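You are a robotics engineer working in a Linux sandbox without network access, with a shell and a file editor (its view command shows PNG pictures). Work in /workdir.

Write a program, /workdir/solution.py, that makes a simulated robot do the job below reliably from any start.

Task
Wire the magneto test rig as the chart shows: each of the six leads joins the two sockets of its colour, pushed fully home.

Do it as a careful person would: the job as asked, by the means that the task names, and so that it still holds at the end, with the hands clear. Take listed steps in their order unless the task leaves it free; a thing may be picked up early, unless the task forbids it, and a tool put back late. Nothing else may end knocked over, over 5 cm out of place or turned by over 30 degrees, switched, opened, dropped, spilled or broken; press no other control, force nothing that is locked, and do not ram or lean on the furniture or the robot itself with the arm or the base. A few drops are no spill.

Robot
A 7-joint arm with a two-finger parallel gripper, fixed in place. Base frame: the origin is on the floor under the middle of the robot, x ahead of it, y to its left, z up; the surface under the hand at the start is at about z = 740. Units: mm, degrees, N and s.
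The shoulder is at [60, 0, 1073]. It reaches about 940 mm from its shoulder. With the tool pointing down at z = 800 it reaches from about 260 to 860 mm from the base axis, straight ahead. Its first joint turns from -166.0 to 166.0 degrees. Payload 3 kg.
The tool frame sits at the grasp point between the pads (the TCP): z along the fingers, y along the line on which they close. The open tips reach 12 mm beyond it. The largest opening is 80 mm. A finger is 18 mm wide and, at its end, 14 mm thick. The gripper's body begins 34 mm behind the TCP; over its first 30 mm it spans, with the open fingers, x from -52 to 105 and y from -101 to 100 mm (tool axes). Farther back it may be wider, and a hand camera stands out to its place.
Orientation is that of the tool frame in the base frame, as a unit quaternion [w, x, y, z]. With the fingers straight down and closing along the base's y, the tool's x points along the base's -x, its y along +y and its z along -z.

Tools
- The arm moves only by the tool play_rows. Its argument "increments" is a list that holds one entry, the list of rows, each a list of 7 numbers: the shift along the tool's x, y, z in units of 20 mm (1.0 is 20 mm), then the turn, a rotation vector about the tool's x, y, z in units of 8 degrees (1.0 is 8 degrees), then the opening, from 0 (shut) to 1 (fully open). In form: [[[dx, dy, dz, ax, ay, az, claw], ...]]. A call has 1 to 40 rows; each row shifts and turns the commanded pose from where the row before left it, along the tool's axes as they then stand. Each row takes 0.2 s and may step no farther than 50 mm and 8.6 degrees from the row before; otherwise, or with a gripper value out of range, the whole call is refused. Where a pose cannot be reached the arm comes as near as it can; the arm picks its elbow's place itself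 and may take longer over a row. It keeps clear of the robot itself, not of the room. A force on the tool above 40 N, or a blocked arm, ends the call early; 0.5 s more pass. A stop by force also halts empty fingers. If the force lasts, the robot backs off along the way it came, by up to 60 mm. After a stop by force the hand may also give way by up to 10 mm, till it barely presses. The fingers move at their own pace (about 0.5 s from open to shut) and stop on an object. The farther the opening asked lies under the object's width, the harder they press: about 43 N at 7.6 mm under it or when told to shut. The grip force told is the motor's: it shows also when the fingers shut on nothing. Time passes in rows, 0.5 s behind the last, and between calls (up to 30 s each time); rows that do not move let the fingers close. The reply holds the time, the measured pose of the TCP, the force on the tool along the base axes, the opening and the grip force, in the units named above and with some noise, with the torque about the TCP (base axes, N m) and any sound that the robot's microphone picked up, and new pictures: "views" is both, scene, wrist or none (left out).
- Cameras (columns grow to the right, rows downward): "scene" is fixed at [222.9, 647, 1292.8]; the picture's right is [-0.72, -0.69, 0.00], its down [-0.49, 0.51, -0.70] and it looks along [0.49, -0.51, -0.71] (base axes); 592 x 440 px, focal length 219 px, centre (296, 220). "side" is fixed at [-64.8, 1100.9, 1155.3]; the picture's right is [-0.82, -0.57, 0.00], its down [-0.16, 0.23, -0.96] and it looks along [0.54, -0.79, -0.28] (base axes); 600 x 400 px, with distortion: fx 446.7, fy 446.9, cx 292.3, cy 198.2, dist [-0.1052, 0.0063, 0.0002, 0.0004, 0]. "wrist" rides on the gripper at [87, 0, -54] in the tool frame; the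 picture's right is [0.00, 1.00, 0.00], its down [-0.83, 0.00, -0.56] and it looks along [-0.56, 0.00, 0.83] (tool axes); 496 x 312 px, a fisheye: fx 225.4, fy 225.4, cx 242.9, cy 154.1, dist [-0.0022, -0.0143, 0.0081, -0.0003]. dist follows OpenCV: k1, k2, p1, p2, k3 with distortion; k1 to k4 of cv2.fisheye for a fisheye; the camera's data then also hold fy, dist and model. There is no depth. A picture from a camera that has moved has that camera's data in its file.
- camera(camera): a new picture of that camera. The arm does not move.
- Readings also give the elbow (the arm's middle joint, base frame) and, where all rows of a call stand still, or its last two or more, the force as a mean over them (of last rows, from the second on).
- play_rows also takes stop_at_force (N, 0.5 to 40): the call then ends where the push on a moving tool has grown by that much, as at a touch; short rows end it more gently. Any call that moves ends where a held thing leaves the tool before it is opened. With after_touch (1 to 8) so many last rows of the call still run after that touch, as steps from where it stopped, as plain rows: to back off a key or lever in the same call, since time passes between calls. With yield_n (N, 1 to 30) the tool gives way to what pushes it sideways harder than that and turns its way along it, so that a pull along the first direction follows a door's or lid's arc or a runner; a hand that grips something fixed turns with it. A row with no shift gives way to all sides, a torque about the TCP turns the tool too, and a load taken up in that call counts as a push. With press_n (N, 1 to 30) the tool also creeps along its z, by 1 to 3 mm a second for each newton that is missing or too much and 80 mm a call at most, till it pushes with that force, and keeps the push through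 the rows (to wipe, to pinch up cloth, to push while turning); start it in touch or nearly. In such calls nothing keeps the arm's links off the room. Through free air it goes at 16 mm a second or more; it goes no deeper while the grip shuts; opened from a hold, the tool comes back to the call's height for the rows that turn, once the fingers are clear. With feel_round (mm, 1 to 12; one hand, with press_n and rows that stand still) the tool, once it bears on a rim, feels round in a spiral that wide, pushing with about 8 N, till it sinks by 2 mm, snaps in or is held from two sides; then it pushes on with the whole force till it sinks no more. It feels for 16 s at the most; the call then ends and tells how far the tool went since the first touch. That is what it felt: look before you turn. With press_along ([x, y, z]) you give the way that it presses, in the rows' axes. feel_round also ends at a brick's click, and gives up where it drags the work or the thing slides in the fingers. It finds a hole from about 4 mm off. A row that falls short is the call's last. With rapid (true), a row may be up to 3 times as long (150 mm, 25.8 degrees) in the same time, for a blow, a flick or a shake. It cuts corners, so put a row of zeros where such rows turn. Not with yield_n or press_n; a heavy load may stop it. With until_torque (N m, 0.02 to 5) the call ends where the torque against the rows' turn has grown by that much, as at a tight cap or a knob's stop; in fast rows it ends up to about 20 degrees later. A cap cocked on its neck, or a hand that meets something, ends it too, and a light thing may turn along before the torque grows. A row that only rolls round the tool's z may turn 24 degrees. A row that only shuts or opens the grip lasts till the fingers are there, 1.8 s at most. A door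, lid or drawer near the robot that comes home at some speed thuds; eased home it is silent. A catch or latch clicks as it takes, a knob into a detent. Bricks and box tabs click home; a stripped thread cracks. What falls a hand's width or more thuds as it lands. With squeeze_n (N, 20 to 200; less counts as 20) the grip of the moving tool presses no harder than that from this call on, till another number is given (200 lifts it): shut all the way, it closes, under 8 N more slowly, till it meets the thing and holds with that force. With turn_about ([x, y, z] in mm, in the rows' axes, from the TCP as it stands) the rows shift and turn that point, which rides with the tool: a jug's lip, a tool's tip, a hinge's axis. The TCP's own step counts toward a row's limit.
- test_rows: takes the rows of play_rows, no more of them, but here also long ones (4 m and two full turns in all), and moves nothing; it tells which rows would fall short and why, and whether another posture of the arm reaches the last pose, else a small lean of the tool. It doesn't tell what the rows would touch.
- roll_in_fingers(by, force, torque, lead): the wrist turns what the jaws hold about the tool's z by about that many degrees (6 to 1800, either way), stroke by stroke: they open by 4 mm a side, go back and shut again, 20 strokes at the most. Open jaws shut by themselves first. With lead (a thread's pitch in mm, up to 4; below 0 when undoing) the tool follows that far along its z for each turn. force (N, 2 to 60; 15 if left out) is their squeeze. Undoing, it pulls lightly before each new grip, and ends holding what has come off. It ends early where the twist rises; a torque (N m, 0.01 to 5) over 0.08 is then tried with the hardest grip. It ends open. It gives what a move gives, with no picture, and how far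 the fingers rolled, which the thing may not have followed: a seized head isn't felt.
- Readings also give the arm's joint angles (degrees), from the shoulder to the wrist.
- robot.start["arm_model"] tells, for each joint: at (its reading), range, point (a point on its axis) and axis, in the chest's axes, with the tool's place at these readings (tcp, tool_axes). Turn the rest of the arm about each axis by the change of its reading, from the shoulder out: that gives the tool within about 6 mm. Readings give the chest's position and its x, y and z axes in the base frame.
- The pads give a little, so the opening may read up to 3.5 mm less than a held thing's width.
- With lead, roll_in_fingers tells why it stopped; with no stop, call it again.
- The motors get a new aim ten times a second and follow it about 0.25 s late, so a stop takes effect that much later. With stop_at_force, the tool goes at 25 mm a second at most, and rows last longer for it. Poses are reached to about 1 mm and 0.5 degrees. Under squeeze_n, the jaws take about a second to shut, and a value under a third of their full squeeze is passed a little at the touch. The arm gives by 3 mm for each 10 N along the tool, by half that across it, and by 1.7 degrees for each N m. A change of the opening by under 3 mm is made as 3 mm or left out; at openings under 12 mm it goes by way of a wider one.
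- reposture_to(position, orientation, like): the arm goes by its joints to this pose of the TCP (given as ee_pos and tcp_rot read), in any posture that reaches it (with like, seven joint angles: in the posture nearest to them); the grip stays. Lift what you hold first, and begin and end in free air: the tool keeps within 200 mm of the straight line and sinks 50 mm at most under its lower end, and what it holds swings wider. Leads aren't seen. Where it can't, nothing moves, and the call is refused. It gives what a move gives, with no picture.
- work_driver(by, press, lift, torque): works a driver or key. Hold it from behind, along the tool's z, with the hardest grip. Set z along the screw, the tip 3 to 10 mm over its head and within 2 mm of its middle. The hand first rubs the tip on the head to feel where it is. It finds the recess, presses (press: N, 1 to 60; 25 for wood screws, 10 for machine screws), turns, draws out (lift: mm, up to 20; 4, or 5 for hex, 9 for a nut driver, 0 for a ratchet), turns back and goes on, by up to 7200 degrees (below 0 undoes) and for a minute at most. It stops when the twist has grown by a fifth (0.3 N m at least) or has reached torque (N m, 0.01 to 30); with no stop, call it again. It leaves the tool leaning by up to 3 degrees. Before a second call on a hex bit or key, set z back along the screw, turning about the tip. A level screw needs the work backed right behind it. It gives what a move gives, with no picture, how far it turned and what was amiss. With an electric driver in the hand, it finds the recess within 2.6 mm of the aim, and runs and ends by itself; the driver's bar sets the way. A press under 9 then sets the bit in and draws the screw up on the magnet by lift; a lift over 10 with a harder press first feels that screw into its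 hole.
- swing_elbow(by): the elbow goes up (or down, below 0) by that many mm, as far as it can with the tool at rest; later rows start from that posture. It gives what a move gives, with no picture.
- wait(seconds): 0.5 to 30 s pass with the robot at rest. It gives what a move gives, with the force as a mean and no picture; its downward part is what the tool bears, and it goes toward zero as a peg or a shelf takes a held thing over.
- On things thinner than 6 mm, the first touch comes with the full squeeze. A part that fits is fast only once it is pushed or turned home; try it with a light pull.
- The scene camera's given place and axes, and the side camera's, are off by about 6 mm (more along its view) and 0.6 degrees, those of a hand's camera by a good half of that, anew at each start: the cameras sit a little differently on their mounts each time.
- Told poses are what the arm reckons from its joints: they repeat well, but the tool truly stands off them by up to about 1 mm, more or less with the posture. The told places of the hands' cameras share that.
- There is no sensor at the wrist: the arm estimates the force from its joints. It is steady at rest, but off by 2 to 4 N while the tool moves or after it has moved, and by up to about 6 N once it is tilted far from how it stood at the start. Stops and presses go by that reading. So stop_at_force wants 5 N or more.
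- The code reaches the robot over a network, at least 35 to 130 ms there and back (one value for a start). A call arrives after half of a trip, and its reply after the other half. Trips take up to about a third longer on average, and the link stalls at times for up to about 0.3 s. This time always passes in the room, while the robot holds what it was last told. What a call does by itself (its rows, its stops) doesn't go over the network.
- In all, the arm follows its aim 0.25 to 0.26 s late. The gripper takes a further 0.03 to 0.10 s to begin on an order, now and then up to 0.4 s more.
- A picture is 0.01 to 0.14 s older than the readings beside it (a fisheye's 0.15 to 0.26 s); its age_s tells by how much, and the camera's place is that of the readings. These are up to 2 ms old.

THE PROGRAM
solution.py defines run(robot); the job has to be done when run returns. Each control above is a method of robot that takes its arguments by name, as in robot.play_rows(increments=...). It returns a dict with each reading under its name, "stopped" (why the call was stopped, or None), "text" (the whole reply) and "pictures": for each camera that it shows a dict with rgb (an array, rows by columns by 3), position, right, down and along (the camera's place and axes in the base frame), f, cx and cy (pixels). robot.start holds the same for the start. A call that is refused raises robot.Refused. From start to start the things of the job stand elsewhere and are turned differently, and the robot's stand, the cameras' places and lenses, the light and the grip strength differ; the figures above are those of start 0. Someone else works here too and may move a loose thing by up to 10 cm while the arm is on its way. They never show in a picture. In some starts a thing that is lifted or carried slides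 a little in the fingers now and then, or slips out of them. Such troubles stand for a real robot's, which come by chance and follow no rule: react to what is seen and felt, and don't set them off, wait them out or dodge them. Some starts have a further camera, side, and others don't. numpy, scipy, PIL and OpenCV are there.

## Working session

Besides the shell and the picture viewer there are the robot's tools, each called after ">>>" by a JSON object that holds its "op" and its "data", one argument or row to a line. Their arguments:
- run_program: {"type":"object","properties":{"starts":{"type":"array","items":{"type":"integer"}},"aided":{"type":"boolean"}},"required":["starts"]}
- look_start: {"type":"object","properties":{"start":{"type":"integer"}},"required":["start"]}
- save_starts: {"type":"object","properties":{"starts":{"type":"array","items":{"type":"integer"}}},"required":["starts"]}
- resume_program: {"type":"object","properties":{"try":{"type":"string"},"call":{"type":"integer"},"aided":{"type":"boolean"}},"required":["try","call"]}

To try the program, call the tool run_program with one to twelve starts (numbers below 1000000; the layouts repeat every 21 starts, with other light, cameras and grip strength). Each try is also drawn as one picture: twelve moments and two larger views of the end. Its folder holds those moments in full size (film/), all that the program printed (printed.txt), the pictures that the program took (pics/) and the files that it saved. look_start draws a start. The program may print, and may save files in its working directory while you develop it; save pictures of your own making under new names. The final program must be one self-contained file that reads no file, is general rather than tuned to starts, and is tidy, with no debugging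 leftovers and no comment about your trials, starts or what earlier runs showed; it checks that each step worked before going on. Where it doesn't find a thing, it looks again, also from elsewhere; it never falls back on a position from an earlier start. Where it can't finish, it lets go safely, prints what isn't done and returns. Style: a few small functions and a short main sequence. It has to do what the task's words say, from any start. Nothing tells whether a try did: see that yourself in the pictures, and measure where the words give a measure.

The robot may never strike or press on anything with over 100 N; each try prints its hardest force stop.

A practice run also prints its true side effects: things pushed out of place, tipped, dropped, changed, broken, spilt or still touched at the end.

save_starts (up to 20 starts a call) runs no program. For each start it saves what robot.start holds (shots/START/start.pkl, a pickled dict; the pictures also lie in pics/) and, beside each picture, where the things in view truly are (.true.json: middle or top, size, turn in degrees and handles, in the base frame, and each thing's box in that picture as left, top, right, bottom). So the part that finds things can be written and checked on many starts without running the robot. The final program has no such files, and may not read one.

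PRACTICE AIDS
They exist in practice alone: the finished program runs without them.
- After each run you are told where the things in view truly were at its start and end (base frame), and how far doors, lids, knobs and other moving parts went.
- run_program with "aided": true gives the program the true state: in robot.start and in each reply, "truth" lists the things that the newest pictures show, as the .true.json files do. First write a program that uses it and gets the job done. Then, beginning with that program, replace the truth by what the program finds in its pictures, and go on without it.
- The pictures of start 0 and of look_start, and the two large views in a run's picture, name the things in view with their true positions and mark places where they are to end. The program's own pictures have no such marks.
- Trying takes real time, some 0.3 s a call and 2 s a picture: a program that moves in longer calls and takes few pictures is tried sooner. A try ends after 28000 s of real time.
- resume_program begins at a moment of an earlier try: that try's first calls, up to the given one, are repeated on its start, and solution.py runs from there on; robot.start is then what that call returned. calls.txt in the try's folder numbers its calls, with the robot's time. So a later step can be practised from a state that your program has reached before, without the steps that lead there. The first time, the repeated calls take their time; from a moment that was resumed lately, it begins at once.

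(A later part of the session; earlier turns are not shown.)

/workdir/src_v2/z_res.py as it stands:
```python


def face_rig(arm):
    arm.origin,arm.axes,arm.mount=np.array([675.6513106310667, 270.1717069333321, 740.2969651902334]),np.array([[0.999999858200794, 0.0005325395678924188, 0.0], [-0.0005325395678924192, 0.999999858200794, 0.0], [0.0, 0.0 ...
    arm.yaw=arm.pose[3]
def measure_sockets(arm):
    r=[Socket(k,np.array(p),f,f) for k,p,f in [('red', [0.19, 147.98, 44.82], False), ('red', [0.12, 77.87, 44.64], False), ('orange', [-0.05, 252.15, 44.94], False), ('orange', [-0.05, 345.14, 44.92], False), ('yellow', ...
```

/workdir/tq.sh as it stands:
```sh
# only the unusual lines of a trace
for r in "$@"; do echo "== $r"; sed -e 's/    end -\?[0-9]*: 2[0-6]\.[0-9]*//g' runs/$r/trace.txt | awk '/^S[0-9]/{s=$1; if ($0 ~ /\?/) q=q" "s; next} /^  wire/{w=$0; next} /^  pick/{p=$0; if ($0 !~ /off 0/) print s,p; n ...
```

>>> {"op": "run_program", "data": {
  "starts": [43,49,40,53,52,39,42,54,44,45,46,58]
}}

```text
start 43: the program ran to its end; ended at 1120 s after 718 calls; force stops 0; side effects: none; picture: runs/027_start43/film.png
truly, at the start (base frame, mm): orange lead middle [479.0, 584.0, 742.0]; orange plug middle [455.0, 748.0, 746.0], turned 107.0 degrees; orange plug middle [498.0, 421.0, 746.0], turned 108.0 degrees; blue lead middle [439.0, 503.0, 742.0]; blue plug middle [459.0, 667.0, 746.0], turned 156.0 degrees; blue plug middle [420.0, 339.0, 746.0], turned 158.0 degrees; red lead middle [349.0, 607.0, 742.0]; red plug middle [395.0, 766.0, 746.0], turned 2.0 degrees; red plug middle [303.0, 449.0, 746.0], turned 9.0 degrees; yellow lead middle [359.0, -21.0, 742.0]; yellow plug middle [378.0, 143.0, 746.0], turned 177.0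 degrees; yellow plug middle [339.0, -184.0, 746.0], turned -177.0 degrees; green lead middle [300.0, 110.0, 742.0]; green plug middle [302.0, 276.0, 746.0], turned 31.0 degrees; green plug middle [297.0, -54.0, 746.0], turned 25.0 degrees; white lead middle [390.0, 150.0, 742.0]
truly, at the end (base frame, mm): orange lead middle [441.0, 590.0, 763.0]; orange plug middle [516.0, 665.0, 785.0], turned 46.0 degrees; orange plug middle [516.0, 572.0, 785.0], turned -177.0 degrees; blue lead middle [437.0, 437.0, 771.0]; blue plug middle [516.0, 520.0, 785.0], turned 12.0 degrees; blue plug middle [516.0, 346.0, 785.0], turned -149.0 degrees; red lead middle [429.0, 442.0, 765.0]; red plug middle [516.0, 468.0, 785.0], turned -56.0 degrees; red plug middle [516.0, 398.0, 785.0], turned 160.0 degrees; yellow lead middle [440.0, 214.0, 764.0]; yellow plug middle [516.0, 120.0, 785.0], turned -21.0 degrees; yellow plug middle [516.0, 294.0, 785.0], turned -134.0 degrees; green lead middle [428.0, 213.0, 764.0]; green plug middle [516.0, 242.0, 785.0], turned -39.0 degrees; green plug middle [516.0, 172.0, 785.0], turned -168.0 degrees; white lead middle [430.0, 31.0, 763.0]
Trying again: the hand fell short of its goal.
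Trying again: the hand fell short of its goal.
All six leads are wired.

start 49: the program ran to its end; ended at 886 s after 609 calls; force stops 0; side effects: none; picture: runs/027_start49/film.png
truly, at the start (base frame, mm): orange lead middle [328.0, 517.0, 743.0]; orange plug middle [258.0, 666.0, 746.0], turned -106.0 degrees; orange plug middle [388.0, 364.0, 746.0], turned -73.0 degrees; blue lead middle [340.0, 515.0, 744.0]; blue plug middle [189.0, 580.0, 746.0], turned -68.0 degrees; blue plug middle [466.0, 418.0, 746.0], turned 58.0 degrees; red lead middle [351.0, 413.0, 742.0]; red plug middle [224.0, 519.0, 746.0], turned -17.0 degrees; red plug middle [477.0, 307.0, 746.0], turned 3.0 degrees; yellow lead middle [545.0, 52.0, 744.0]; yellow plug middle [469.0, 197.0, 746.0], turned -101.0 degrees; yellow plug middle [647.0, -77.0, 746.0], turned 73.0 degrees; green lead middle [534.0, 99.0, 742.0]; green plug middle [388.0, 173.0, 746.0], turned 40.0 degrees; green plug middle [680.0, 27.0, 746.0], turned 10.0 degrees; white lead middle [670.0, 222.0, 742.0]
truly, at the end (base frame, mm): orange lead middle [295.0, 526.0, 767.0]; orange plug middle [384.0, 557.0, 785.0], turned -103.0 degrees; orange plug middle [318.0, 623.0, 785.0], turned 63.0 degrees; blue lead middle [424.0, 409.0, 764.0]; blue plug middle [544.0, 398.0, 785.0], turned 113.0 degrees; blue plug middle [421.0, 521.0, 785.0], turned -109.0 degrees; red lead middle [416.0, 404.0, 763.0]; red plug middle [458.0, 484.0, 785.0], turned 107.0 degrees; red plug middle [507.0, 434.0, 785.0], turned -166.0 degrees; yellow lead middle [583.0, 248.0, 769.0]; yellow plug middle [581.0, 361.0, 785.0], turned -17.0 degrees; yellow plug middle [704.0, 238.0, 785.0], turned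 -157.0 degrees; green lead middle [577.0, 242.0, 763.0]; green plug middle [667.0, 275.0, 785.0], turned 86.0 degrees; green plug middle [618.0, 324.0, 785.0], turned -122.0 degrees; white lead middle [706.0, 114.0, 763.0]
All six leads are wired.

start 40: the program ran to its end; ended at 1027 s after 649 calls; force stops 3, the hardest at 63 N; side effects: none; picture: runs/027_start40/film.png
truly, at the start (base frame, mm): orange lead middle [582.0, 326.0, 742.0]; orange plug middle [544.0, 487.0, 746.0], turned 36.0 degrees; orange plug middle [620.0, 165.0, 746.0], turned 48.0 degrees; blue lead middle [620.0, 481.0, 742.0]; blue plug middle [617.0, 646.0, 746.0], turned 164.0 degrees; blue plug middle [623.0, 316.0, 746.0], turned 166.0 degrees; red lead middle [423.0, 428.0, 742.0]; red plug middle [449.0, 591.0, 746.0], turned 9.0 degrees; red plug middle [398.0, 265.0, 746.0], turned 16.0 degrees; yellow lead middle [535.0, 118.0, 742.0]; yellow plug middle [532.0, 283.0, 746.0], turned 167.0 degrees; yellow plug middle [539.0, -47.0, 746.0], turned 168.0 degrees; green lead middle [599.0, 106.0, 742.0]; green plug middle [576.0, 270.0, 746.0], turned 39.0 degrees; green plug middle [622.0, -57.0, 746.0], turned 34.0 degrees; white lead middle [580.0, -52.0, 742.0]
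truly, at the end (base frame, mm): orange lead middle [592.0, 488.0, 764.0]; orange plug middle [666.0, 565.0, 785.0], turned -71.0 degrees; orange plug middle [666.0, 472.0, 785.0], turned 17.0 degrees; blue lead middle [589.0, 341.0, 766.0]; blue plug middle [666.0, 420.0, 785.0], turned -132.0 degrees; blue plug middle [666.0, 246.0, 785.0], turned -122.0 degrees; red lead middle [578.0, 339.0, 764.0]; red plug middle [666.0, 298.0, 785.0], turned 34.0 degrees; red plug middle [666.0, 368.0, 785.0], turned 146.0 degrees; yellow lead middle [590.0, 113.0, 764.0]; yellow plug middle [666.0, 20.0, 785.0], turned 54.0 degrees; yellow plug middle [666.0, 194.0, 785.0], turned -162.0 degrees; green lead middle [580.0, 112.0, 763.0]; green plug middle [666.0, 72.0, 785.0], turned -70.0 degrees; green plug middle [666.0, 142.0, 785.0], turned 115.0 degrees; white lead middle [580.0, -68.0, 763.0]
Trying again: the green plug did not go in.
All six leads are wired.

start 53: the program ran to its end; ended at 1043 s after 702 calls; force stops 0; side effects: none; picture: runs/027_start53/film.png
truly, at the start (base frame, mm): orange lead middle [491.0, 444.0, 742.0]; orange plug middle [493.0, 609.0, 746.0], turned 22.0 degrees; orange plug middle [490.0, 279.0, 746.0], turned 34.0 degrees; blue lead middle [450.0, 447.0, 742.0]; blue plug middle [442.0, 611.0, 746.0], turned 165.0 degrees; blue plug middle [458.0, 282.0, 746.0], turned 167.0 degrees; red lead middle [398.0, 538.0, 742.0]; red plug middle [413.0, 702.0, 746.0], turned 12.0 degrees; red plug middle [382.0, 373.0, 746.0], turned 20.0 degrees; yellow lead middle [405.0, -76.0, 744.0]; yellow plug middle [467.0, 75.0, 746.0], turned -120.0 degrees; yellow plug middle [370.0, -237.0, 746.0], turned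 40.0 degrees; green lead middle [349.0, 30.0, 742.0]; green plug middle [371.0, 194.0, 746.0], turned 24.0 degrees; green plug middle [326.0, -133.0, 746.0], turned 18.0 degrees; white lead middle [430.0, -11.0, 742.0]
truly, at the end (base frame, mm): orange lead middle [430.0, 525.0, 763.0]; orange plug middle [516.0, 472.0, 785.0], turned -16.0 degrees; orange plug middle [516.0, 565.0, 785.0], turned -152.0 degrees; blue lead middle [473.0, 318.0, 765.0]; blue plug middle [516.0, 420.0, 785.0], turned -79.0 degrees; blue plug middle [516.0, 246.0, 785.0], turned 161.0 degrees; red lead middle [429.0, 338.0, 763.0]; red plug middle [516.0, 298.0, 785.0], turned 55.0 degrees; red plug middle [516.0, 368.0, 785.0], turned -142.0 degrees; yellow lead middle [439.0, 113.0, 765.0]; yellow plug middle [516.0, 194.0, 785.0], turned 84.0 degrees; yellow plug middle [516.0, 20.0, 785.0], turned 136.0 degrees; green lead middle [428.0, 112.0, 764.0]; green plug middle [516.0, 142.0, 785.0], turned 7.0 degrees; green plug middle [516.0, 72.0, 785.0], turned -166.0 degrees; white lead middle [430.0, -67.0, 764.0]
Trying again: something lies behind the cord.
Trying again: the hand fell short of its goal.
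All six leads are wired.

start 52: the program ran to its end; ended at 854 s after 586 calls; force stops 0; side effects: none; picture: runs/027_start52/film.png
truly, at the start (base frame, mm): orange lead middle [463.0, 443.0, 742.0]; orange plug middle [475.0, 606.0, 746.0], turned -170.0 degrees; orange plug middle [418.0, 286.0, 746.0], turned -31.0 degrees; blue lead middle [412.0, 448.0, 744.0]; blue plug middle [361.0, 605.0, 746.0], turned 89.0 degrees; blue plug middle [472.0, 294.0, 746.0], turned -67.0 degrees; red lead middle [325.0, 530.0, 742.0]; red plug middle [369.0, 689.0, 746.0], turned 64.0 degrees; red plug middle [284.0, 370.0, 746.0], turned 78.0 degrees; yellow lead middle [308.0, 88.0, 742.0]; yellow plug middle [293.0, 253.0, 746.0], turned 171.0 degrees; yellow plug middle [324.0, -76.0, 746.0], turned 172.0 degrees; green lead middle [413.0, -89.0, 742.0]; green plug middle [452.0, 71.0, 746.0], turned 18.0 degrees; green plug middle [374.0, -249.0, 746.0], turned 12.0 degrees; white lead middle [371.0, 63.0, 742.0]
truly, at the end (base frame, mm): orange lead middle [448.0, 484.0, 762.0]; orange plug middle [516.0, 472.0, 785.0], turned 3.0 degrees; orange plug middle [516.0, 565.0, 785.0], turned 96.0 degrees; blue lead middle [439.0, 339.0, 765.0]; blue plug middle [516.0, 246.0, 785.0], turned 58.0 degrees; blue plug middle [516.0, 420.0, 785.0], turned -180.0 degrees; red lead middle [428.0, 339.0, 764.0]; red plug middle [516.0, 298.0, 785.0], turned -45.0 degrees; red plug middle [516.0, 368.0, 785.0], turned 118.0 degrees; yellow lead middle [437.0, 113.0, 769.0]; yellow plug middle [515.0, 20.0, 785.0], turned 65.0 degrees; yellow plug middle [515.0, 194.0, 785.0], turned -166.0 degrees; green lead middle [429.0, 113.0, 763.0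]; green plug middle [516.0, 142.0, 785.0], turned 1.0 degrees; green plug middle [516.0, 72.0, 785.0], turned 169.0 degrees; white lead middle [430.0, -69.0, 763.0]
All six leads are wired.

start 39: the program ran to its end; ended at 917 s after 630 calls; force stops 0; side effects: none; picture: runs/027_start39/film.png
truly, at the start (base frame, mm): orange lead middle [479.0, 578.0, 742.0]; orange plug middle [484.0, 743.0, 746.0], turned 21.0 degrees; orange plug middle [474.0, 413.0, 746.0], turned 33.0 degrees; blue lead middle [339.0, 606.0, 742.0]; blue plug middle [347.0, 771.0, 746.0], turned 90.0 degrees; blue plug middle [328.0, 442.0, 746.0], turned 107.0 degrees; red lead middle [315.0, 679.0, 742.0]; red plug middle [301.0, 843.0, 746.0], turned 51.0 degrees; red plug middle [327.0, 514.0, 746.0], turned 65.0 degrees; yellow lead middle [310.0, 53.0, 742.0]; yellow plug middle [272.0, 214.0, 746.0], turned 179.0 degrees; yellow plug middle [348.0, -107.0, 746.0], turned 180.0 degrees; green lead middle [425.0, 232.0, 742.0]; green plug middle [384.0, 392.0, 746.0], turned 46.0 degrees; green plug middle [466.0, 73.0, 746.0], turned 40.0 degrees; white lead middle [342.0, 210.0, 742.0]
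truly, at the end (base frame, mm): orange lead middle [446.0, 636.0, 762.0]; orange plug middle [516.0, 622.0, 785.0], turned 140.0 degrees; orange plug middle [516.0, 715.0, 785.0], turned -91.0 degrees; blue lead middle [473.0, 467.0, 765.0]; blue plug middle [516.0, 396.0, 785.0], turned 113.0 degrees; blue plug middle [516.0, 570.0, 785.0], turned 138.0 degrees; red lead middle [445.0, 448.0, 762.0]; red plug middle [516.0, 448.0, 785.0], turned 179.0 degrees; red plug middle [516.0, 518.0, 785.0], turned 112.0 degrees; yellow lead middle [438.0, 264.0, 769.0]; yellow plug middle [516.0, 170.0, 785.0], turned -140.0 degrees; yellow plug middle [516.0, 344.0, 785.0], turned 124.0 degrees; green lead middle [429.0, 263.0, 763.0]; green plug middle [516.0, 292.0, 785.0], turned -71.0 degrees; green plug middle [516.0, 222.0, 785.0], turned 74.0 degrees; white lead middle [430.0, 81.0, 763.0]
All six leads are wired.

start 42: the program ran to its end; ended at 1007 s after 643 calls; force stops 0; side effects: none; picture: runs/027_start42/film.png
truly, at the start (base frame, mm): orange lead middle [533.0, 577.0, 742.0]; orange plug middle [541.0, 742.0, 746.0], turned 20.0 degrees; orange plug middle [524.0, 412.0, 746.0], turned 32.0 degrees; blue lead middle [457.0, 466.0, 742.0]; blue plug middle [411.0, 625.0, 746.0], turned 179.0 degrees; blue plug middle [503.0, 308.0, 746.0], turned -179.0 degrees; red lead middle [331.0, 422.0, 742.0]; red plug middle [366.0, 583.0, 746.0], turned 6.0 degrees; red plug middle [296.0, 261.0, 746.0], turned 13.0 degrees; yellow lead middle [366.0, 28.0, 742.0]; yellow plug middle [346.0, 192.0, 746.0], turned 172.0 degrees; yellow plug middle [386.0, -136.0, 746.0], turned 173.0 degrees; green lead middle [391.0, 205.0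, 744.0]; green plug middle [379.0, 369.0, 746.0], turned -166.0 degrees; green plug middle [422.0, 44.0, 746.0], turned -76.0 degrees; white lead middle [416.0, 122.0, 744.0]
truly, at the end (base frame, mm): orange lead middle [496.0, 586.0, 763.0]; orange plug middle [566.0, 572.0, 785.0], turned -114.0 degrees; orange plug middle [566.0, 665.0, 785.0], turned 95.0 degrees; blue lead middle [489.0, 440.0, 765.0]; blue plug middle [566.0, 520.0, 785.0], turned -57.0 degrees; blue plug middle [566.0, 346.0, 785.0], turned 177.0 degrees; red lead middle [479.0, 439.0, 764.0]; red plug middle [566.0, 398.0, 785.0], turned -3.0 degrees; red plug middle [566.0, 468.0, 785.0], turned 63.0 degrees; yellow lead middle [488.0, 214.0, 770.0]; yellow plug middle [566.0, 120.0, 785.0], turned 33.0 degrees; yellow plug middle [566.0, 294.0, 785.0], turned 99.0 degrees; green lead middle [480.0, 210.0, 762.0]; green plug middle [566.0, 172.0, 785.0], turned 62.0 degrees; green plug middle [566.0, 242.0, 785.0], turned 147.0 degrees; white lead middle [479.0, 28.0, 763.0]
Trying again: another lead came up with the blue one.
All six leads are wired.

start 54: the program ran to its end; ended at 862 s after 575 calls; force stops 0; side effects: none; picture: runs/027_start54/film.png
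truly, at the start (base frame, mm): orange lead middle [644.0, 76.0, 742.0]; orange plug middle [773.0, 178.0, 746.0], turned -29.0 degrees; orange plug middle [514.0, -27.0, 746.0], turned -17.0 degrees; blue lead middle [704.0, 173.0, 742.0]; blue plug middle [816.0, 294.0, 746.0], turned 120.0 degrees; blue plug middle [592.0, 52.0, 746.0], turned 122.0 degrees; red lead middle [590.0, 186.0, 742.0]; red plug middle [679.0, 324.0, 746.0], turned -15.0 degrees; red plug middle [500.0, 47.0, 746.0], turned -8.0 degrees; yellow lead middle [236.0, -235.0, 742.0]; yellow plug middle [315.0, -91.0, 746.0], turned 137.0 degrees; yellow plug middle [157.0, -380.0, 746.0], turned 138.0 degrees; green lead middle [355.0, -295.0, 742.0]; green plug middle [479.0, -186.0, 746.0], turned -105.0 degrees; green plug middle [230.0, -403.0, 746.0], turned -72.0 degrees; white lead middle [434.0, -186.0, 742.0]
truly, at the end (base frame, mm): orange lead middle [729.0, 104.0, 764.0]; orange plug middle [835.0, 106.0, 785.0], turned -49.0 degrees; orange plug middle [769.0, 40.0, 785.0], turned 111.0 degrees; blue lead middle [621.0, 0.0, 764.0]; blue plug middle [609.0, -120.0, 785.0], turned 16.0 degrees; blue plug middle [733.0, 3.0, 785.0], turned 172.0 degrees; red lead middle [613.0, 7.0, 763.0]; red plug middle [646.0, -83.0, 785.0], turned -113.0 degrees; red plug middle [696.0, -34.0, 785.0], turned 150.0 degrees; yellow lead middle [461.0, -158.0, 769.0]; yellow plug middle [450.0, -280.0, 785.0], turned -30.0 degrees; yellow plug middle [573.0, -157.0, 785.0], turned 66.0 degrees; green lead middle [452.0, -153.0, 763.0]; green plug middle [536.0, -193.0, 785.0], turned -45.0 degrees; green plug middle [486.0, -243.0, 785.0], turned -174.0 degrees; white lead middle [326.0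, -282.0, 763.0]
All six leads are wired.

start 44: the program ran to its end; ended at 987 s after 647 calls; force stops 0; side effects: none; picture: runs/027_start44/film.png
truly, at the start (base frame, mm): orange lead middle [510.0, 545.0, 743.0]; orange plug middle [539.0, 707.0, 746.0], turned 85.0 degrees; orange plug middle [491.0, 381.0, 746.0], turned 70.0 degrees; blue lead middle [473.0, 488.0, 742.0]; blue plug middle [535.0, 640.0, 746.0], turned 123.0 degrees; blue plug middle [410.0, 335.0, 746.0], turned 143.0 degrees; red lead middle [331.0, 569.0, 742.0]; red plug middle [334.0, 733.0, 746.0], turned 17.0 degrees; red plug middle [329.0, 404.0, 746.0], turned 24.0 degrees; yellow lead middle [443.0, -92.0, 742.0]; yellow plug middle [419.0, 72.0, 746.0], turned 174.0 degrees; yellow plug middle [467.0, -255.0, 746.0], turned 175.0 degrees; green lead middle [346.0, 56.0, 742.0]; green plug middle [385.0, 216.0, 746.0], turned 18.0 degrees; green plug middle [307.0, -105.0, 746.0], turned 12.0 degrees; white lead middle [504.0, 110.0, 742.0]
truly, at the end (base frame, mm): orange lead middle [500.0, 536.0, 766.0]; orange plug middle [566.0, 522.0, 785.0], turned 90.0 degrees; orange plug middle [566.0, 615.0, 785.0], turned 90.0 degrees; blue lead middle [490.0, 390.0, 765.0]; blue plug middle [566.0, 470.0, 785.0], turned -59.0 degrees; blue plug middle [566.0, 296.0, 785.0], turned 120.0 degrees; red lead middle [479.0, 388.0, 763.0]; red plug middle [566.0, 348.0, 785.0], turned 51.0 degrees; red plug middle [566.0, 418.0, 785.0], turned 136.0 degrees; yellow lead middle [490.0, 164.0, 764.0]; yellow plug middle [566.0, 70.0, 785.0], turned 15.0 degrees; yellow plug middle [566.0, 244.0, 785.0], turned -163.0 degrees; green lead middle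 [479.0, 163.0, 764.0]; green plug middle [566.0, 122.0, 785.0], turned 54.0 degrees; green plug middle [566.0, 192.0, 785.0], turned -167.0 degrees; white lead middle [479.0, -19.0, 764.0]
All six leads are wired.

start 45: the program ran to its end; ended at 957 s after 639 calls; force stops 2, the hardest at 43 N; side effects: none; picture: runs/027_start45/film.png
truly, at the start (base frame, mm): orange lead middle [518.0, 402.0, 742.0]; orange plug middle [538.0, 565.0, 746.0], turned 16.0 degrees; orange plug middle [499.0, 238.0, 746.0], turned 28.0 degrees; blue lead middle [450.0, 475.0, 742.0]; blue plug middle [485.0, 636.0, 746.0], turned 150.0 degrees; blue plug middle [415.0, 314.0, 746.0], turned 152.0 degrees; red lead middle [344.0, 558.0, 742.0]; red plug middle [382.0, 718.0, 746.0], turned 5.0 degrees; red plug middle [306.0, 397.0, 746.0], turned 12.0 degrees; yellow lead middle [339.0, 94.0, 742.0]; yellow plug middle [316.0, 257.0, 746.0], turned 173.0 degrees; yellow plug middle [361.0, -69.0, 746.0], turned 174.0 degrees; green lead middle [380.0, 57.0, 742.0]; green plug middle [352.0, 219.0, 746.0], turned 41.0 degrees; green plug middle [409.0, -106.0, 746.0], turned 36.0 degrees; white lead middle [513.0, -33.0, 742.0]
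truly, at the end (base frame, mm): orange lead middle [496.0, 536.0, 762.0]; orange plug middle [566.0, 522.0, 785.0], turned -123.0 degrees; orange plug middle [566.0, 615.0, 785.0], turned 115.0 degrees; blue lead middle [490.0, 389.0, 763.0]; blue plug middle [566.0, 296.0, 785.0], turned -101.0 degrees; blue plug middle [566.0, 470.0, 785.0], turned -6.0 degrees; red lead middle [479.0, 389.0, 763.0]; red plug middle [566.0, 348.0, 785.0], turned -59.0 degrees; red plug middle [566.0, 418.0, 785.0], turned -123.0 degrees; yellow lead middle [488.0, 164.0, 769.0]; yellow plug middle [566.0, 70.0, 785.0], turned 175.0 degrees; yellow plug middle [566.0, 244.0, 785.0], turned 144.0 degrees; green lead middle [479.0, 163.0, 763.0]; green plug middle [566.0, 192.0, 785.0], turned -72.0 degrees; green plug middle [566.0, 122.0, 785.0], turned 115.0 degrees; white lead middle [479.0, -19.0, 763.0]
Trying again: the hand was stopped on its way.
All six leads are wired.

start 46: the program ran to its end; ended at 941 s after 624 calls; force stops 1, the hardest at 40 N; side effects: none; picture: runs/027_start46/film.png
truly, at the start (base frame, mm): orange lead middle [561.0, 504.0, 742.0]; orange plug middle [574.0, 668.0, 746.0], turned 18.0 degrees; orange plug middle [548.0, 339.0, 746.0], turned 30.0 degrees; blue lead middle [508.0, 505.0, 742.0]; blue plug middle [523.0, 669.0, 746.0], turned 157.0 degrees; blue plug middle [492.0, 340.0, 746.0], turned 159.0 degrees; red lead middle [393.0, 559.0, 742.0]; red plug middle [425.0, 720.0, 746.0], turned 7.0 degrees; red plug middle [361.0, 397.0, 746.0], turned 14.0 degrees; yellow lead middle [503.0, -32.0, 742.0]; yellow plug middle [548.0, 127.0, 746.0], turned 149.0 degrees; yellow plug middle [457.0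, -190.0, 746.0], turned 150.0 degrees; green lead middle [416.0, 113.0, 742.0]; green plug middle [375.0, 273.0, 746.0], turned 46.0 degrees; green plug middle [457.0, -47.0, 746.0], turned 40.0 degrees; white lead middle [569.0, 99.0, 742.0]
truly, at the end (base frame, mm): orange lead middle [546.0, 537.0, 761.0]; orange plug middle [616.0, 522.0, 785.0], turned -80.0 degrees; orange plug middle [616.0, 615.0, 785.0], turned -141.0 degrees; blue lead middle [541.0, 390.0, 762.0]; blue plug middle [616.0, 470.0, 785.0], turned -76.0 degrees; blue plug middle [616.0, 296.0, 785.0], turned -130.0 degrees; red lead middle [529.0, 389.0, 763.0]; red plug middle [616.0, 348.0, 785.0], turned 46.0 degrees; red plug middle [616.0, 418.0, 785.0], turned 164.0 degrees; yellow lead middle [538.0, 162.0, 766.0]; yellow plug middle [616.0, 70.0, 785.0], turned -80.0 degrees; yellow plug middle [616.0, 244.0, 785.0], turned 155.0 degrees; green lead middle [528.0, 163.0, 764.0]; green plug middle [616.0, 192.0, 785.0], turned 11.0 degrees; green plug middle [616.0, 122.0, 785.0], turned -155.0 degrees; white lead middle [530.0, -19.0, 763.0]
All six leads are wired.

start 58: the program ran to its end; ended at 863 s after 606 calls; force stops 0; side effects: none; picture: runs/027_start58/film.png
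truly, at the start (base frame, mm): orange lead middle [590.0, 526.0, 742.0]; orange plug middle [575.0, 690.0, 746.0], turned 28.0 degrees; orange plug middle [632.0, 368.0, 746.0], turned -178.0 degrees; blue lead middle [562.0, 431.0, 742.0]; blue plug middle [523.0, 591.0, 746.0], turned 102.0 degrees; blue plug middle [604.0, 271.0, 746.0], turned 137.0 degrees; red lead middle [492.0, 531.0, 742.0]; red plug middle [459.0, 692.0, 746.0], turned 29.0 degrees; red plug middle [525.0, 369.0, 746.0], turned 37.0 degrees; yellow lead middle [452.0, -39.0, 742.0]; yellow plug middle [407.0, 120.0, 746.0], turned -179.0 degrees; yellow plug middle [497.0, -198.0, 746.0], turned -178.0 degrees; green lead middle [504.0, 80.0, 742.0]; green plug middle [528.0, 242.0, 746.0], turned 87.0 degrees; green plug middle [506.0, -83.0, 746.0], turned -150.0 degrees; white lead middle [542.0, 87.0, 744.0]
truly, at the end (base frame, mm): orange lead middle [593.0, 538.0, 763.0]; orange plug middle [666.0, 615.0, 785.0], turned 66.0 degrees; orange plug middle [666.0, 522.0, 785.0], turned -26.0 degrees; blue lead middle [621.0, 368.0, 766.0]; blue plug middle [666.0, 296.0, 785.0], turned 134.0 degrees; blue plug middle [666.0, 470.0, 785.0], turned -173.0 degrees; red lead middle [579.0, 389.0, 763.0]; red plug middle [666.0, 348.0, 785.0], turned 20.0 degrees; red plug middle [666.0, 418.0, 785.0], turned 91.0 degrees; yellow lead middle [588.0, 164.0, 770.0]; yellow plug middle [666.0, 70.0, 785.0], turned 35.0 degrees; yellow plug middle [666.0, 244.0, 785.0], turned -137.0 degrees; green lead middle [579.0, 162.0, 763.0]; green plug middle [666.0, 122.0, 785.0], turned 64.0 degrees; green plug middle [666.0, 192.0, 785.0], turned 102.0 degrees; white lead middle [580.0, -18.0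, 764.0]
All six leads are wired.
```

```bash
cd /workdir && sh tq.sh 027_start43 027_start49 027_start40 027_start53 027_start52 027_start39 027_start42 027_start54 027_start44 027_start45 027_start46 027_start58
```

```text
== 027_start43
cal [526.  321.1 740.9] [ 1.92  4.    1.6   0.27 -0.07 -0.16] 17 views
S4   wire white -345 roll -0.0 slant -66   pick white [-129 -325 15 -88 10 0] clr 1.5 off 0 cost 0
S4   !! go the hand fell short of its goal [-150 -170 375 -60 10 0] at [-142 -240 254 -73 10 0] q [163 40 -142 162 17 52 76]
S4      [-141 -237 14 -73 10 0]  | stop gap 11.2 F [-2 1 2]
S9   wire white -345 roll -0.0 slant -62   pick white [-141 -237 15 -72 10 0] clr 1.5 off 0 cost 0
S9   !! go the hand fell short of its goal [-150 -88 375 -52 10 0] at [-146 -165 232 -62 10 -0] q [164 36 -130 160 23 48 74]
S12   wire white -252 roll 0.0   pick white [-191 -123 15 100 10 0] clr 1.5 off 0 cost 0
S12   rake [-40 370 16 0 28 0] [-160 370 14 0 5 0]
S14   wire orange 252 roll 0.0   pick orange [-200 123 15 252 10 0] clr 1.5 off 0 cost 2
S14 check_all True 1113
low score: 
== 027_start49
cal [569.  385.3 740.8] [1.85 1.46 3.16 0.06 0.07 0.3 ] 9 views
S0   rake [-33 -80 16 0 28 0] [-160 -80 14 0 5 0]
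S3   wire white -345 roll -0.0 slant -74   pick white [-159 -32 15 84 10 0] clr 1.5 off 0 cost 0
S3     end -345: 27.75
S4   wire white -252 roll -0.0   pick white [-142 -106 15 84 10 0] clr 1.5 off 0 cost 0
S4     end -252: 27.5
S8   wire yellow -200 roll -0.0   pick yellow [-192 -243 15 -104 10 0] clr 1.5 off 0 cost 0
S8     end -200: 27.25
S9   shift to [-150 30 15 -90 10 0]
S13   wire orange 252 roll 0.0   pick orange [-217 154 15 -104 10 0] clr 1.5 off 0 cost 6
S13 check_all True 879
low score:  S5 S6
== 027_start40
cal [674.8 219.5 740.7] [-0.59  0.49  3.65 -0.06 -0.24  0.  ] 9 views
S0   rake [-33 155 16 0 28 0] [-160 155 14 0 5 0]
S2   wire white -252 roll -0.0   pick white [-181 -124 15 96 10 0] clr 1.5 off 0 cost 0
S2      [-20 -251 53 0 9 -0]  | stop gap 11.1 F [3 0 -3]
S7   wire green -78 roll 0.0 slant 62   pick green [-109 39 17 104 10 -5] clr 1.5 off 0 cost 0
S7      [-33 -78 56 0 9 -0]  | stop gap 11.1 F [-1 -1 -0]
S7   feel [-31.   0.  17.]
S7      [-28 -77 52 -0 8 0]  | stopped in row 3: it sank and bears agai gap 11.1 F [-3 -1 1]
S7      [-24 -77 53 0 4 -0]  | stop gap 11.1 F [-7 -2 3]
S7      [-19 -77 51 -0 14 0]  | LIMIT at 63 N gap 11.1 F [-7 -1 2]
S7      [-21 -77 57 0 -2 -0]  | LIMIT at 41 N gap 11.1 F [-6 -2 3]
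S7   !! push_home the green plug did not go in
S12   wire green -148 roll 0.0 slant -62   pick green [-158 -76 16 16 20 0] clr 1.5 off 0 cost 2
S12      [-34 -148 56 0 19 -0]  | stop gap 11.1 F [-4 -1 1]
S12   feel [-28.2   0.   22.1]
S12      [-28 -147 59 -0 19 -0]  | stopped in row 3: it sank and bears agai gap 11.1 F [-2 -2 -0]
S12      [-26 -147 59 -0 13 -0]  | LIMIT at 41 N gap 11.1 F [-5 -3 2]
S12      [-26 -147 53 0 24 -0]  | stop gap 11.1 F [-5 -2 3]
S12      [-19 -147 56 0 9 -0]  | stop gap 11.1 F [2 -3 -2]
S12   push_again [0 -148 45] 28
S13   wire green -78 roll 0.0   pick green [-198 61 15 100 10 0] clr 1.5 off 0 cost 0
S13 check_all True 1024
low score:  S3
== 027_start53
cal [525.6 220.  740.8] [ 0.08 -4.64  1.79 -0.36  0.34  0.33] 9 views
S0   rake [-62 -335 15 0 12 0] [-160 -335 14 0 5 0]
S1   rake [-68 332 15 0 12 0] [-160 332 14 0 5 0]
S2   rake [-18 330 16 0 28 0] [-160 330 14 0 5 0]
S2   !! rake something lies behind the cord
S3   rake [-22 111 16 0 28 0] [-160 111 14 0 5 0]
S9   wire green -148 roll 0.0   pick green [-184 -303 15 -100 10 0] clr 1.5 off 0 cost 8
S9   !! go the hand fell short of its goal [-185 -305 31 -100 10 0] at [-183 -303 81 -100 10 0] q [-49 -4 29 172 -40 12 119]
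S16   wire red 148 roll 0.0   pick red [-202 295 15 108 10 0] clr 1.5 off 0 cost 0
S16 check_all True 1041
low score: 
== 027_start52
cal [524.3 219.9 740.7] [ 0.88  2.11  2.47 -0.51 -0.22  0.01] 16 views
S11   wire yellow -26 roll 0.0   pick yellow [-227 5 15 120 10 0] clr 1.5 off 0 cost 0
S11 check_all True 852
low score: 
== 027_start39
cal [525.6 369.5 741.1] [-0.91  0.62  6.25 -0.23  0.17  0.19] 9 views
S0   rake [-37 101 16 0 20 0] [-160 101 14 0 5 0]
S12   wire red 78 roll 0.0   pick red [-196 -74 15 252 10 0] clr 1.5 off 0 cost 7
S12 check_all True 912
low score: 
== 027_start42
cal [575.8 319.7 740.9] [ 2.46 -0.68 -3.19  0.13 -0.19 -0.17] 9 views
S0   rake [-37 151 16 0 20 0] [-160 151 14 0 5 0]
S2   wire blue 200 roll 0.0   pick blue [-142 270 15 88 10 0] clr 1.5 off 0 cost 2
S2      [-162 272 99 87 10 -0]  | stop gap 11.0 F [2 -2 -2]
S2     caught
S2   !! pick another lead came up with the blue one
S10   wire white -345 roll -0.0 slant -58   pick white [-236 61 15 243 10 0] clr 1.5 off 0 cost 8
S10      [-26 -345 54 0 9 0]  | stop gap 11.0 F [-4 0 1]
S10   feel [-24.    0.   14.5]
S10      [-28 -345 55 -0 10 -0]  | stopped in row 3: it sank and bears agai gap 11.0 F [-2 -0 1]
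S13   wire red 148 roll 0.0   pick red [-193 298 15 104 10 0] clr 1.5 off 0 cost 0
S13 check_all True 1005
low score: 
== 027_start54
cal [ 598.  -145.3  740.8] [-1.28 -2.11 -3.35  0.16 -0.04  0.21] 9 views
S0   rake [-62 -253 15 0 12 0] [-160 -253 14 0 5 0]
S12   wire red 148 roll 0.0   pick red [-196 291 15 100 10 0] clr 1.5 off 0 cost 0
S12 check_all True 860
low score: 
== 027_start44
cal [574.4 269.8 740.3] [ 3.15  2.42 -9.52 -0.21  0.14  0.27] 17 views
S0   rake [-66 -55 15 0 12 0] [-160 -55 14 0 5 0]
S1   rake [-65 170 15 0 12 0] [-160 170 14 0 5 0]
S5   wire white -252 roll 0.0   pick white [-215 -132 18 96 10 0] clr 4.5 off 0 cost 17
S5      [-22 -252 56 0 10 -0]  | stop gap 11.1 F [2 1 -3]
S5      [-10 -252 56 -0 4 0] snap | None gap 11.1 F [-23 1 -3]
S13   wire red 148 roll 0.0   pick red [-205 293 15 108 10 0] clr 1.5 off 0 cost 0
S13 check_all True 985
low score: 
== 027_start45
cal [576.1 269.9 740.1] [-0.16  0.82  4.72 -0.11 -0.21 -0.16] 9 views
S0   rake [-58 28 15 0 12 0] [-160 28 14 0 5 0]
S5   wire orange 345 roll 0.0 slant 62   pick orange [-167 -20 16 -92 20 0] clr 1.5 off 0 cost 16
S5      [-23 346 57 -0 20 -0]  | stop gap 11.0 F [2 -0 -0]
S9   wire yellow -200 roll 0.0 slant -62   pick yellow [-258 -21 15 100 10 0] clr 1.5 off 0 cost 0
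S9      [-27 -200 52 0 9 -0]  | stop gap 11.0 F [-4 0 -3]
S9   feel [-25.5   0.   14.1]
S9      [-27 -200 52 -0 10 -0]  | stopped in row 3: it sank and bears agai gap 11.0 F [-2 -0 -3]
S9      [-29 -200 51 0 11 0]  | LIMIT at 43 N gap 11.0 F [-4 -1 -0]
S9   !! go the hand was stopped on its way [-32 -200 47 0 10 0] at [-29 -200 51 0 11 0] q [-37 30 36 137 -68 18 60]
S9      [-31 -200 51 0 10 -0]  | stop gap 11.0 F [-6 1 -4]
S9      [-31 -200 50 0 11 -0]  | stop gap 11.0 F [-5 -0 -2]
S10   wire red 78 roll 0.0 slant -62   pick red [-197 439 16 76 20 0] clr 1.5 off 0 cost 2
S10      [-35 79 54 0 20 -1]  | stop gap 11.0 F [-2 2 -2]
S10   feel [-29.3   0.   21.1]
S10      [-24 78 54 -1 15 -1]  | stopped in row 3: it sank and bears agai gap 11.0 F [-1 0 -2]
S10      [-18 78 54 0 14 -0] snap | LIMIT at 43 N gap 11.0 F [-4 -1 1]
S13   wire yellow -200 roll 0.0   pick yellow [-188 -241 15 -96 10 0] clr 1.5 off 0 cost 0
S13     end -252: 27.0
S13 check_all True 953
low score: 
== 027_start46
cal [623.7 270.2 740.1] [ 2.03  2.4   2.23 -0.1   0.06  0.2 ] 9 views
S0   rake [-39 -64 16 0 20 0] [-160 -64 14 0 5 0]
S1   rake [-61 127 15 0 12 0] [-160 127 14 0 5 0]
S6   wire blue 200 roll 0.0 slant 66   pick blue [-105 388 16 67 20 0] clr 1.5 off 0 cost 12
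S6      [-33 201 55 -0 19 -0]  | stop gap 11.2 F [-1 1 1]
S6   feel [-27.9  -0.   21.4]
S6      [-27 200 52 -0 17 -0]  | stopped in row 3: it sank and bears agai gap 11.2 F [0 0 0]
S6      [-11 200 53 0 14 -0] snap | LIMIT at 40 N gap 11.2 F [0 0 2]
S13   wire red 148 roll 0.0   pick red [-207 292 15 112 10 0] clr 1.5 off 0 cost 0
S13 check_all True 939
low score: 
== 027_start58
cal [674.4 270.7 740.4] [-1.73 -4.98  0.52 -0.12  0.14  0.25] 9 views
S0   rake [-44 149 15 0 12 0] [-160 149 14 0 5 0]
S11   wire orange 346 roll 0.0 slant 58   pick orange [-102 401 16 72 28 0] clr 1.5 off 0 cost 20
S11      [-18 345 55 -0 28 -0] snap | None gap 11.0 F [-23 -15 1]
S12   wire orange 252 roll 0.0   pick orange [-210 135 16 248 20 0] clr 1.5 off 0 cost 9
S12 check_all True 861
low score: 
```

```bash
cd /workdir && cat runs/027_start40/trace.txt | cut -c1-200; cat src/z_res.py src/z_exp.py res.py show.py; head -5 runs/027_start40/calls.txt
```

```text
cal [674.8 219.5 740.7] [-0.59  0.49  3.65 -0.06 -0.24  0.  ] 9 views
S0 t=55 n=16 r(-228,367,80)(-277,49,-100) o(-129,262,104)(-56,-50,-76) y(-136,-263,-88)(-143,58,92) g(-98,45,100)(-53,-273,-80) b(-58,422,92)(-51,101,-88) w(-88,-434,-88)(-101,-112,92)
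  rake [-33 155 16 0 28 0] [-160 155 14 0 5 0]
S1 t=99 n=10 r(-228,367,80)(-277,49,-100) o(-52,-33,-72)(-180,247,92) y(-136,-263,-88)(-143,59,92) g(-98,45,100)(-53,-274,-80) b(-69,399,52)(-133,115,-48) w(-88,-434,-88)(-101,-112,92)
  wire white -345 roll -0.0 slant -62
  pick white [-89 -429 17 -88 10 5] clr 1.5 off 0 cost 0
     [-17 -344 55 -0 9 0] snap | stop gap 11.1 F [-6 0 0]
    end -345: 25.5S2 t=168 n=11 r(-228,367,80)(-277,49,-100) o(-52,-34,-72)(-180,247,92) y(-136,-263,-88)(-143,58,92) g(-98,44,100)(-53,-273,-80) b(-68,400,52)(-133,115,-48) w(-181,-119,96)
  wire white -252 roll -0.0
  pick white [-181 -124 15 96 10 0] clr 1.5 off 0 cost 0
     [-20 -251 53 0 9 -0]  | stop gap 11.1 F [3 0 -3]
     [-16 -251 53 -0 4 0] snap | stop gap 11.1 F [-8 2 4]
    end -252: 25.25S3 t=233 n=11 r(-228,367,80)(-277,49,-100) o(-52,-33,-72)(-180,247,92) y(-143,58,92)(-135,-264,-84)? g(-98,45,100)(-53,-273,-80) b(-69,399,52)(-133,115,-48)
  wire yellow -200 roll 0.0 slant -62
  pick yellow [-143 53 15 92 10 0] clr 1.5 off 0 cost 0
     [-18 -199 53 0 9 0] snap | stop gap 11.1 F [-4 -1 1]
    end -200: 25.0S4 t=305 n=11 r(-228,367,80)(-277,49,-100) o(-52,-33,-72)(-180,247,92) y(-195,5,88) g(-98,44,100)(-53,-273,-80) b(-68,400,52)(-134,115,-48)
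  wire yellow -26 roll 0.0
  pick yellow [-195 0 15 88 10 0] clr 1.5 off 0 cost 0
     [-17 -25 54 -0 9 0] snap | stop gap 11.1 F [-5 0 1]
    end -26: 25.5S5 t=365 n=11 r(-228,366,80)(-277,49,-100) o(-180,247,92)(-51,-36,-72) g(-98,45,100)(-53,-273,-80) b(-134,115,-48)(-68,400,52)
  wire orange 345 roll 0.0 slant 58
  pick orange [-180 242 18 92 10 0] clr 4.5 off 0 cost 37
     [-19 346 56 -0 10 -0] snap | stop gap 11.1 F [-2 0 -0]
    end 345: 25.0S6 t=437 n=13 r(-228,367,80)(-277,49,-100) o(-186,113,-100) g(-53,-273,-80)(-109,44,104) b(-68,400,52)(-135,112,-56)
  wire orange 252 roll 0.0
  pick orange [-185 118 15 260 10 0] clr 1.5 off 0 cost 16
     [-15 253 55 0 10 -0] snap | stop gap 11.1 F [-3 -1 -1]
    end 252: 25.0S7 t=507 n=11 r(-228,366,80)(-277,49,-100) g(-109,44,104)(-53,-272,-80) b(-68,400,52)(-135,112,-56)
  wire green -78 roll 0.0 slant 62
  pick green [-109 39 17 104 10 -5] clr 1.5 off 0 cost 0
     [-33 -78 56 0 9 -0]  | stop gap 11.1 F [-1 -1 -0]
  feel [-31.   0.  17.]
     [-28 -77 52 -0 8 0]  | stopped in row 3: it sank and bears agai gap 11.1 F [-3 -1 1]
     [-24 -77 53 0 4 -0]  | stop gap 11.1 F [-7 -2 3]
     [-19 -77 51 -0 14 0]  | LIMIT at 63 N gap 11.1 F [-7 -1 2]
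     [-21 -77 57 0 -2 -0]  | LIMIT at 41 N gap 11.1 F [-6 -2 3]
  !! push_home the green plug did not go in
S8 t=603 n=10 r(-228,367,80)(-277,49,-100) g(-151,-75,16)(-191,-311,-56) b(-68,400,52)(-135,112,-56)
  wire blue 26 roll 0.0 slant -62
  pick blue [-138 116 15 -56 10 0] clr 1.5 off 0 cost 0
     [-15 27 54 0 9 -0] snap | stop gap 11.1 F [-4 -1 -1]
    end 26: 25.0S9 t=670 n=11 r(-228,367,80)(-277,49,-100) g(-151,-75,16)(-191,-311,-56) b(-194,260,108)
  wire blue 200 roll 0.0
  pick blue [-193 256 15 108 10 0] clr 1.5 off 0 cost 0
     [-17 201 54 0 10 0] snap | stop gap 11.1 F [-2 1 -1]
    end 200: 25.5S10 t=730 n=11 r(-228,366,80)(-277,49,-100) g(-151,-74,16)(-191,-311,-56)
  wire red 78 roll 0.0 slant -62
  pick red [-229 361 15 80 10 0] clr 1.5 off 0 cost 0
     [-17 79 54 0 10 0] snap | stop gap 11.1 F [-3 0 -1]
    end 78: 25.0S11 t=801 n=11 r(-222,288,116) g(-191,-311,-56)(-151,-75,16)
  wire red 148 roll 0.0
  pick red [-220 284 15 116 10 0] clr 1.5 off 0 cost 0
     [-16 149 54 0 10 -0] snap | stop gap 11.1 F [-3 1 -1]
    end 148: 25.0S12 t=862 n=11 g(-151,-74,16)(-191,-311,-56)
  wire green -148 roll 0.0 slant -62
  pick green [-158 -76 16 16 20 0] clr 1.5 off 0 cost 2
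     [-34 -148 56 0 19 -0]  | stop gap 11.1 F [-4 -1 1]
  feel [-28.2   0.   22.1]
     [-28 -147 59 -0 19 -0]  | stopped in row 3: it sank and bears agai gap 11.1 F [-2 -2 -0]
     [-26 -147 59 -0 13 -0]  | LIMIT at 41 N gap 11.1 F [-5 -3 2]
     [-26 -147 53 0 24 -0]  | stop gap 11.1 F [-5 -2 3]
     [-19 -147 56 0 9 -0]  | stop gap 11.1 F [2 -3 -2]
  push_again [0 -148 45] 28
     [-13 -147 54 -0 9 -0] snap | stop gap 11.1 F [-7 -1 1]
    end -148: 25.25S13 t=960 n=12 g(-199,66,100)
  wire green -78 roll 0.0
  pick green [-198 61 15 100 10 0] clr 1.5 off 0 cost 0
     [-18 -77 55 0 10 0] snap | stop gap 11.1 F [-3 2 -0]
    end -78: 25.25    end -345: 25.0    end -252: 25.25    end -200: 25.0    end -148: 25.0    end -78: 25.0    end -26: 24.75    end 26: 25.0    end 78: 25.5    end 148: 25.25    end 200: 25.5    end
check_all True 1024


def face_rig(arm):
    arm.origin,arm.axes,arm.mount=np.array([574.7285346129365, 270.0696311231291, 740.9777923723138]),np.array([[0.9999995291170605, 0.000970446112717557, 0.0], [-0.0009704461127175572, 0.9999995291170605, 0.0], [0.0, 0.0, 1.0]]),np.array([-0.13057138684567293, -1.4601498900480012, 0.5144837240267015, 0.025092181040136156, 0.10037631220675752, 0.12795111744040238])
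    arm.yaw=arm.pose[3]
def measure_sockets(arm):
    r=[Socket(k,np.array(p),f,f) for k,p,f in [('red', [-0.06, 78.11, 45.0], False), ('red', [-0.06, 148.02, 44.94], False), ('orange', [-0.15, 252.15, 45.03], False), ('orange', [0.13, 345.22, 44.59], False), ('yellow', [0.07, -26.03, 45.02], False), ('yellow', [0.09, -200.13, 45.08], False), ('green', [-0.07, -78.1, 45.05], False), ('green', [-0.07, -148.04, 45.08], False), ('blue', [0.06, 25.94, 45.09], False), ('blue', [-0.14, 200.02, 45.02], False), ('white', [0.09, -252.08, 45.03], False), ('white', [0.13, -345.08, 45.06], False)]]; _cal(r,arm); return r

def run(robot):
    arm=Arm(robot); face_rig(arm)
    print(arm.pose.round(),arm.reading['joint angles'])
    for pose in ([-137,-400,210,0,-20,0],[-137,80,210,0,-20,0]):
        rows = rows_through(arm.pose, [pose], 1.0, 150, 40)
        print(robot.test_rows(increments=[rows])['text'][:600])
    print([ (j['range']) for j in robot.start['arm_model']['joints']] if 'arm_model' in robot.start and 'joints' in robot.start['arm_model'] else str(robot.start.get('arm_model'))[:900])
# python3 res.py RUN SURVEYINDEX  -> src/z_res.py : skips the calibration, for resume_program
import pickle,sys,numpy as np
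LL=pickle.load(open(f'runs/{sys.argv[1]}/log.pkl','rb')); c=LL[0]
l=[l for l in LL if l['tag']=='survey'][int(sys.argv[2])]
S=[(k,np.round(p,2).tolist(),f) for (k,p),f in zip(c['S'],l['filled'])]
print('clock',l['clock'])
open('src/z_res.py','w').write(f"""

def face_rig(arm):
    arm.origin,arm.axes,arm.mount=np.array({c['origin'].tolist()}),np.array({c['axes'].tolist()}),np.array({c['mount'].tolist()})
    arm.yaw=arm.pose[3]
def measure_sockets(arm):
    r=[Socket(k,np.array(p),f,f) for k,p,f in {S}]; _cal(r,arm); return r
""")
from dev import *
exec(load('a_core b_rig c_see'))
import time
ims=[];d=None
args=sys.argv[1:]
items=[]
for a in args:
    if '_' in a: d=a; L=[l for l in pickle.load(open(f'runs/{d}/log.pkl','rb')) if l['tag']=='survey']
    elif a=='all': items+=[(d,i,L[i]) for i in range(len(L))]
    else: items.append((d,int(a),L[int(a)]))
for d,i,l in items:
    c=Survey([View(*v[:3]) for v in l['views']])
    P=[p for n in COLOURS for p in c.plugs(n)]
    ims.append(draw(c,P,[np.repeat(c.cord(p),3,0) for p in P] if os.environ.get('C') else [],scale=.6 if len(items)>6 else .9,text=f'{d} S{i}'))
cv2.imwrite('v/a.png',tile(ims,3 if len(items)>6 else 2))
1 0.1 s test_rows
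2 1.9 s play_rows
3 2.1 s camera
4 2.5 s test_rows
5 5.9 s play_rows
```

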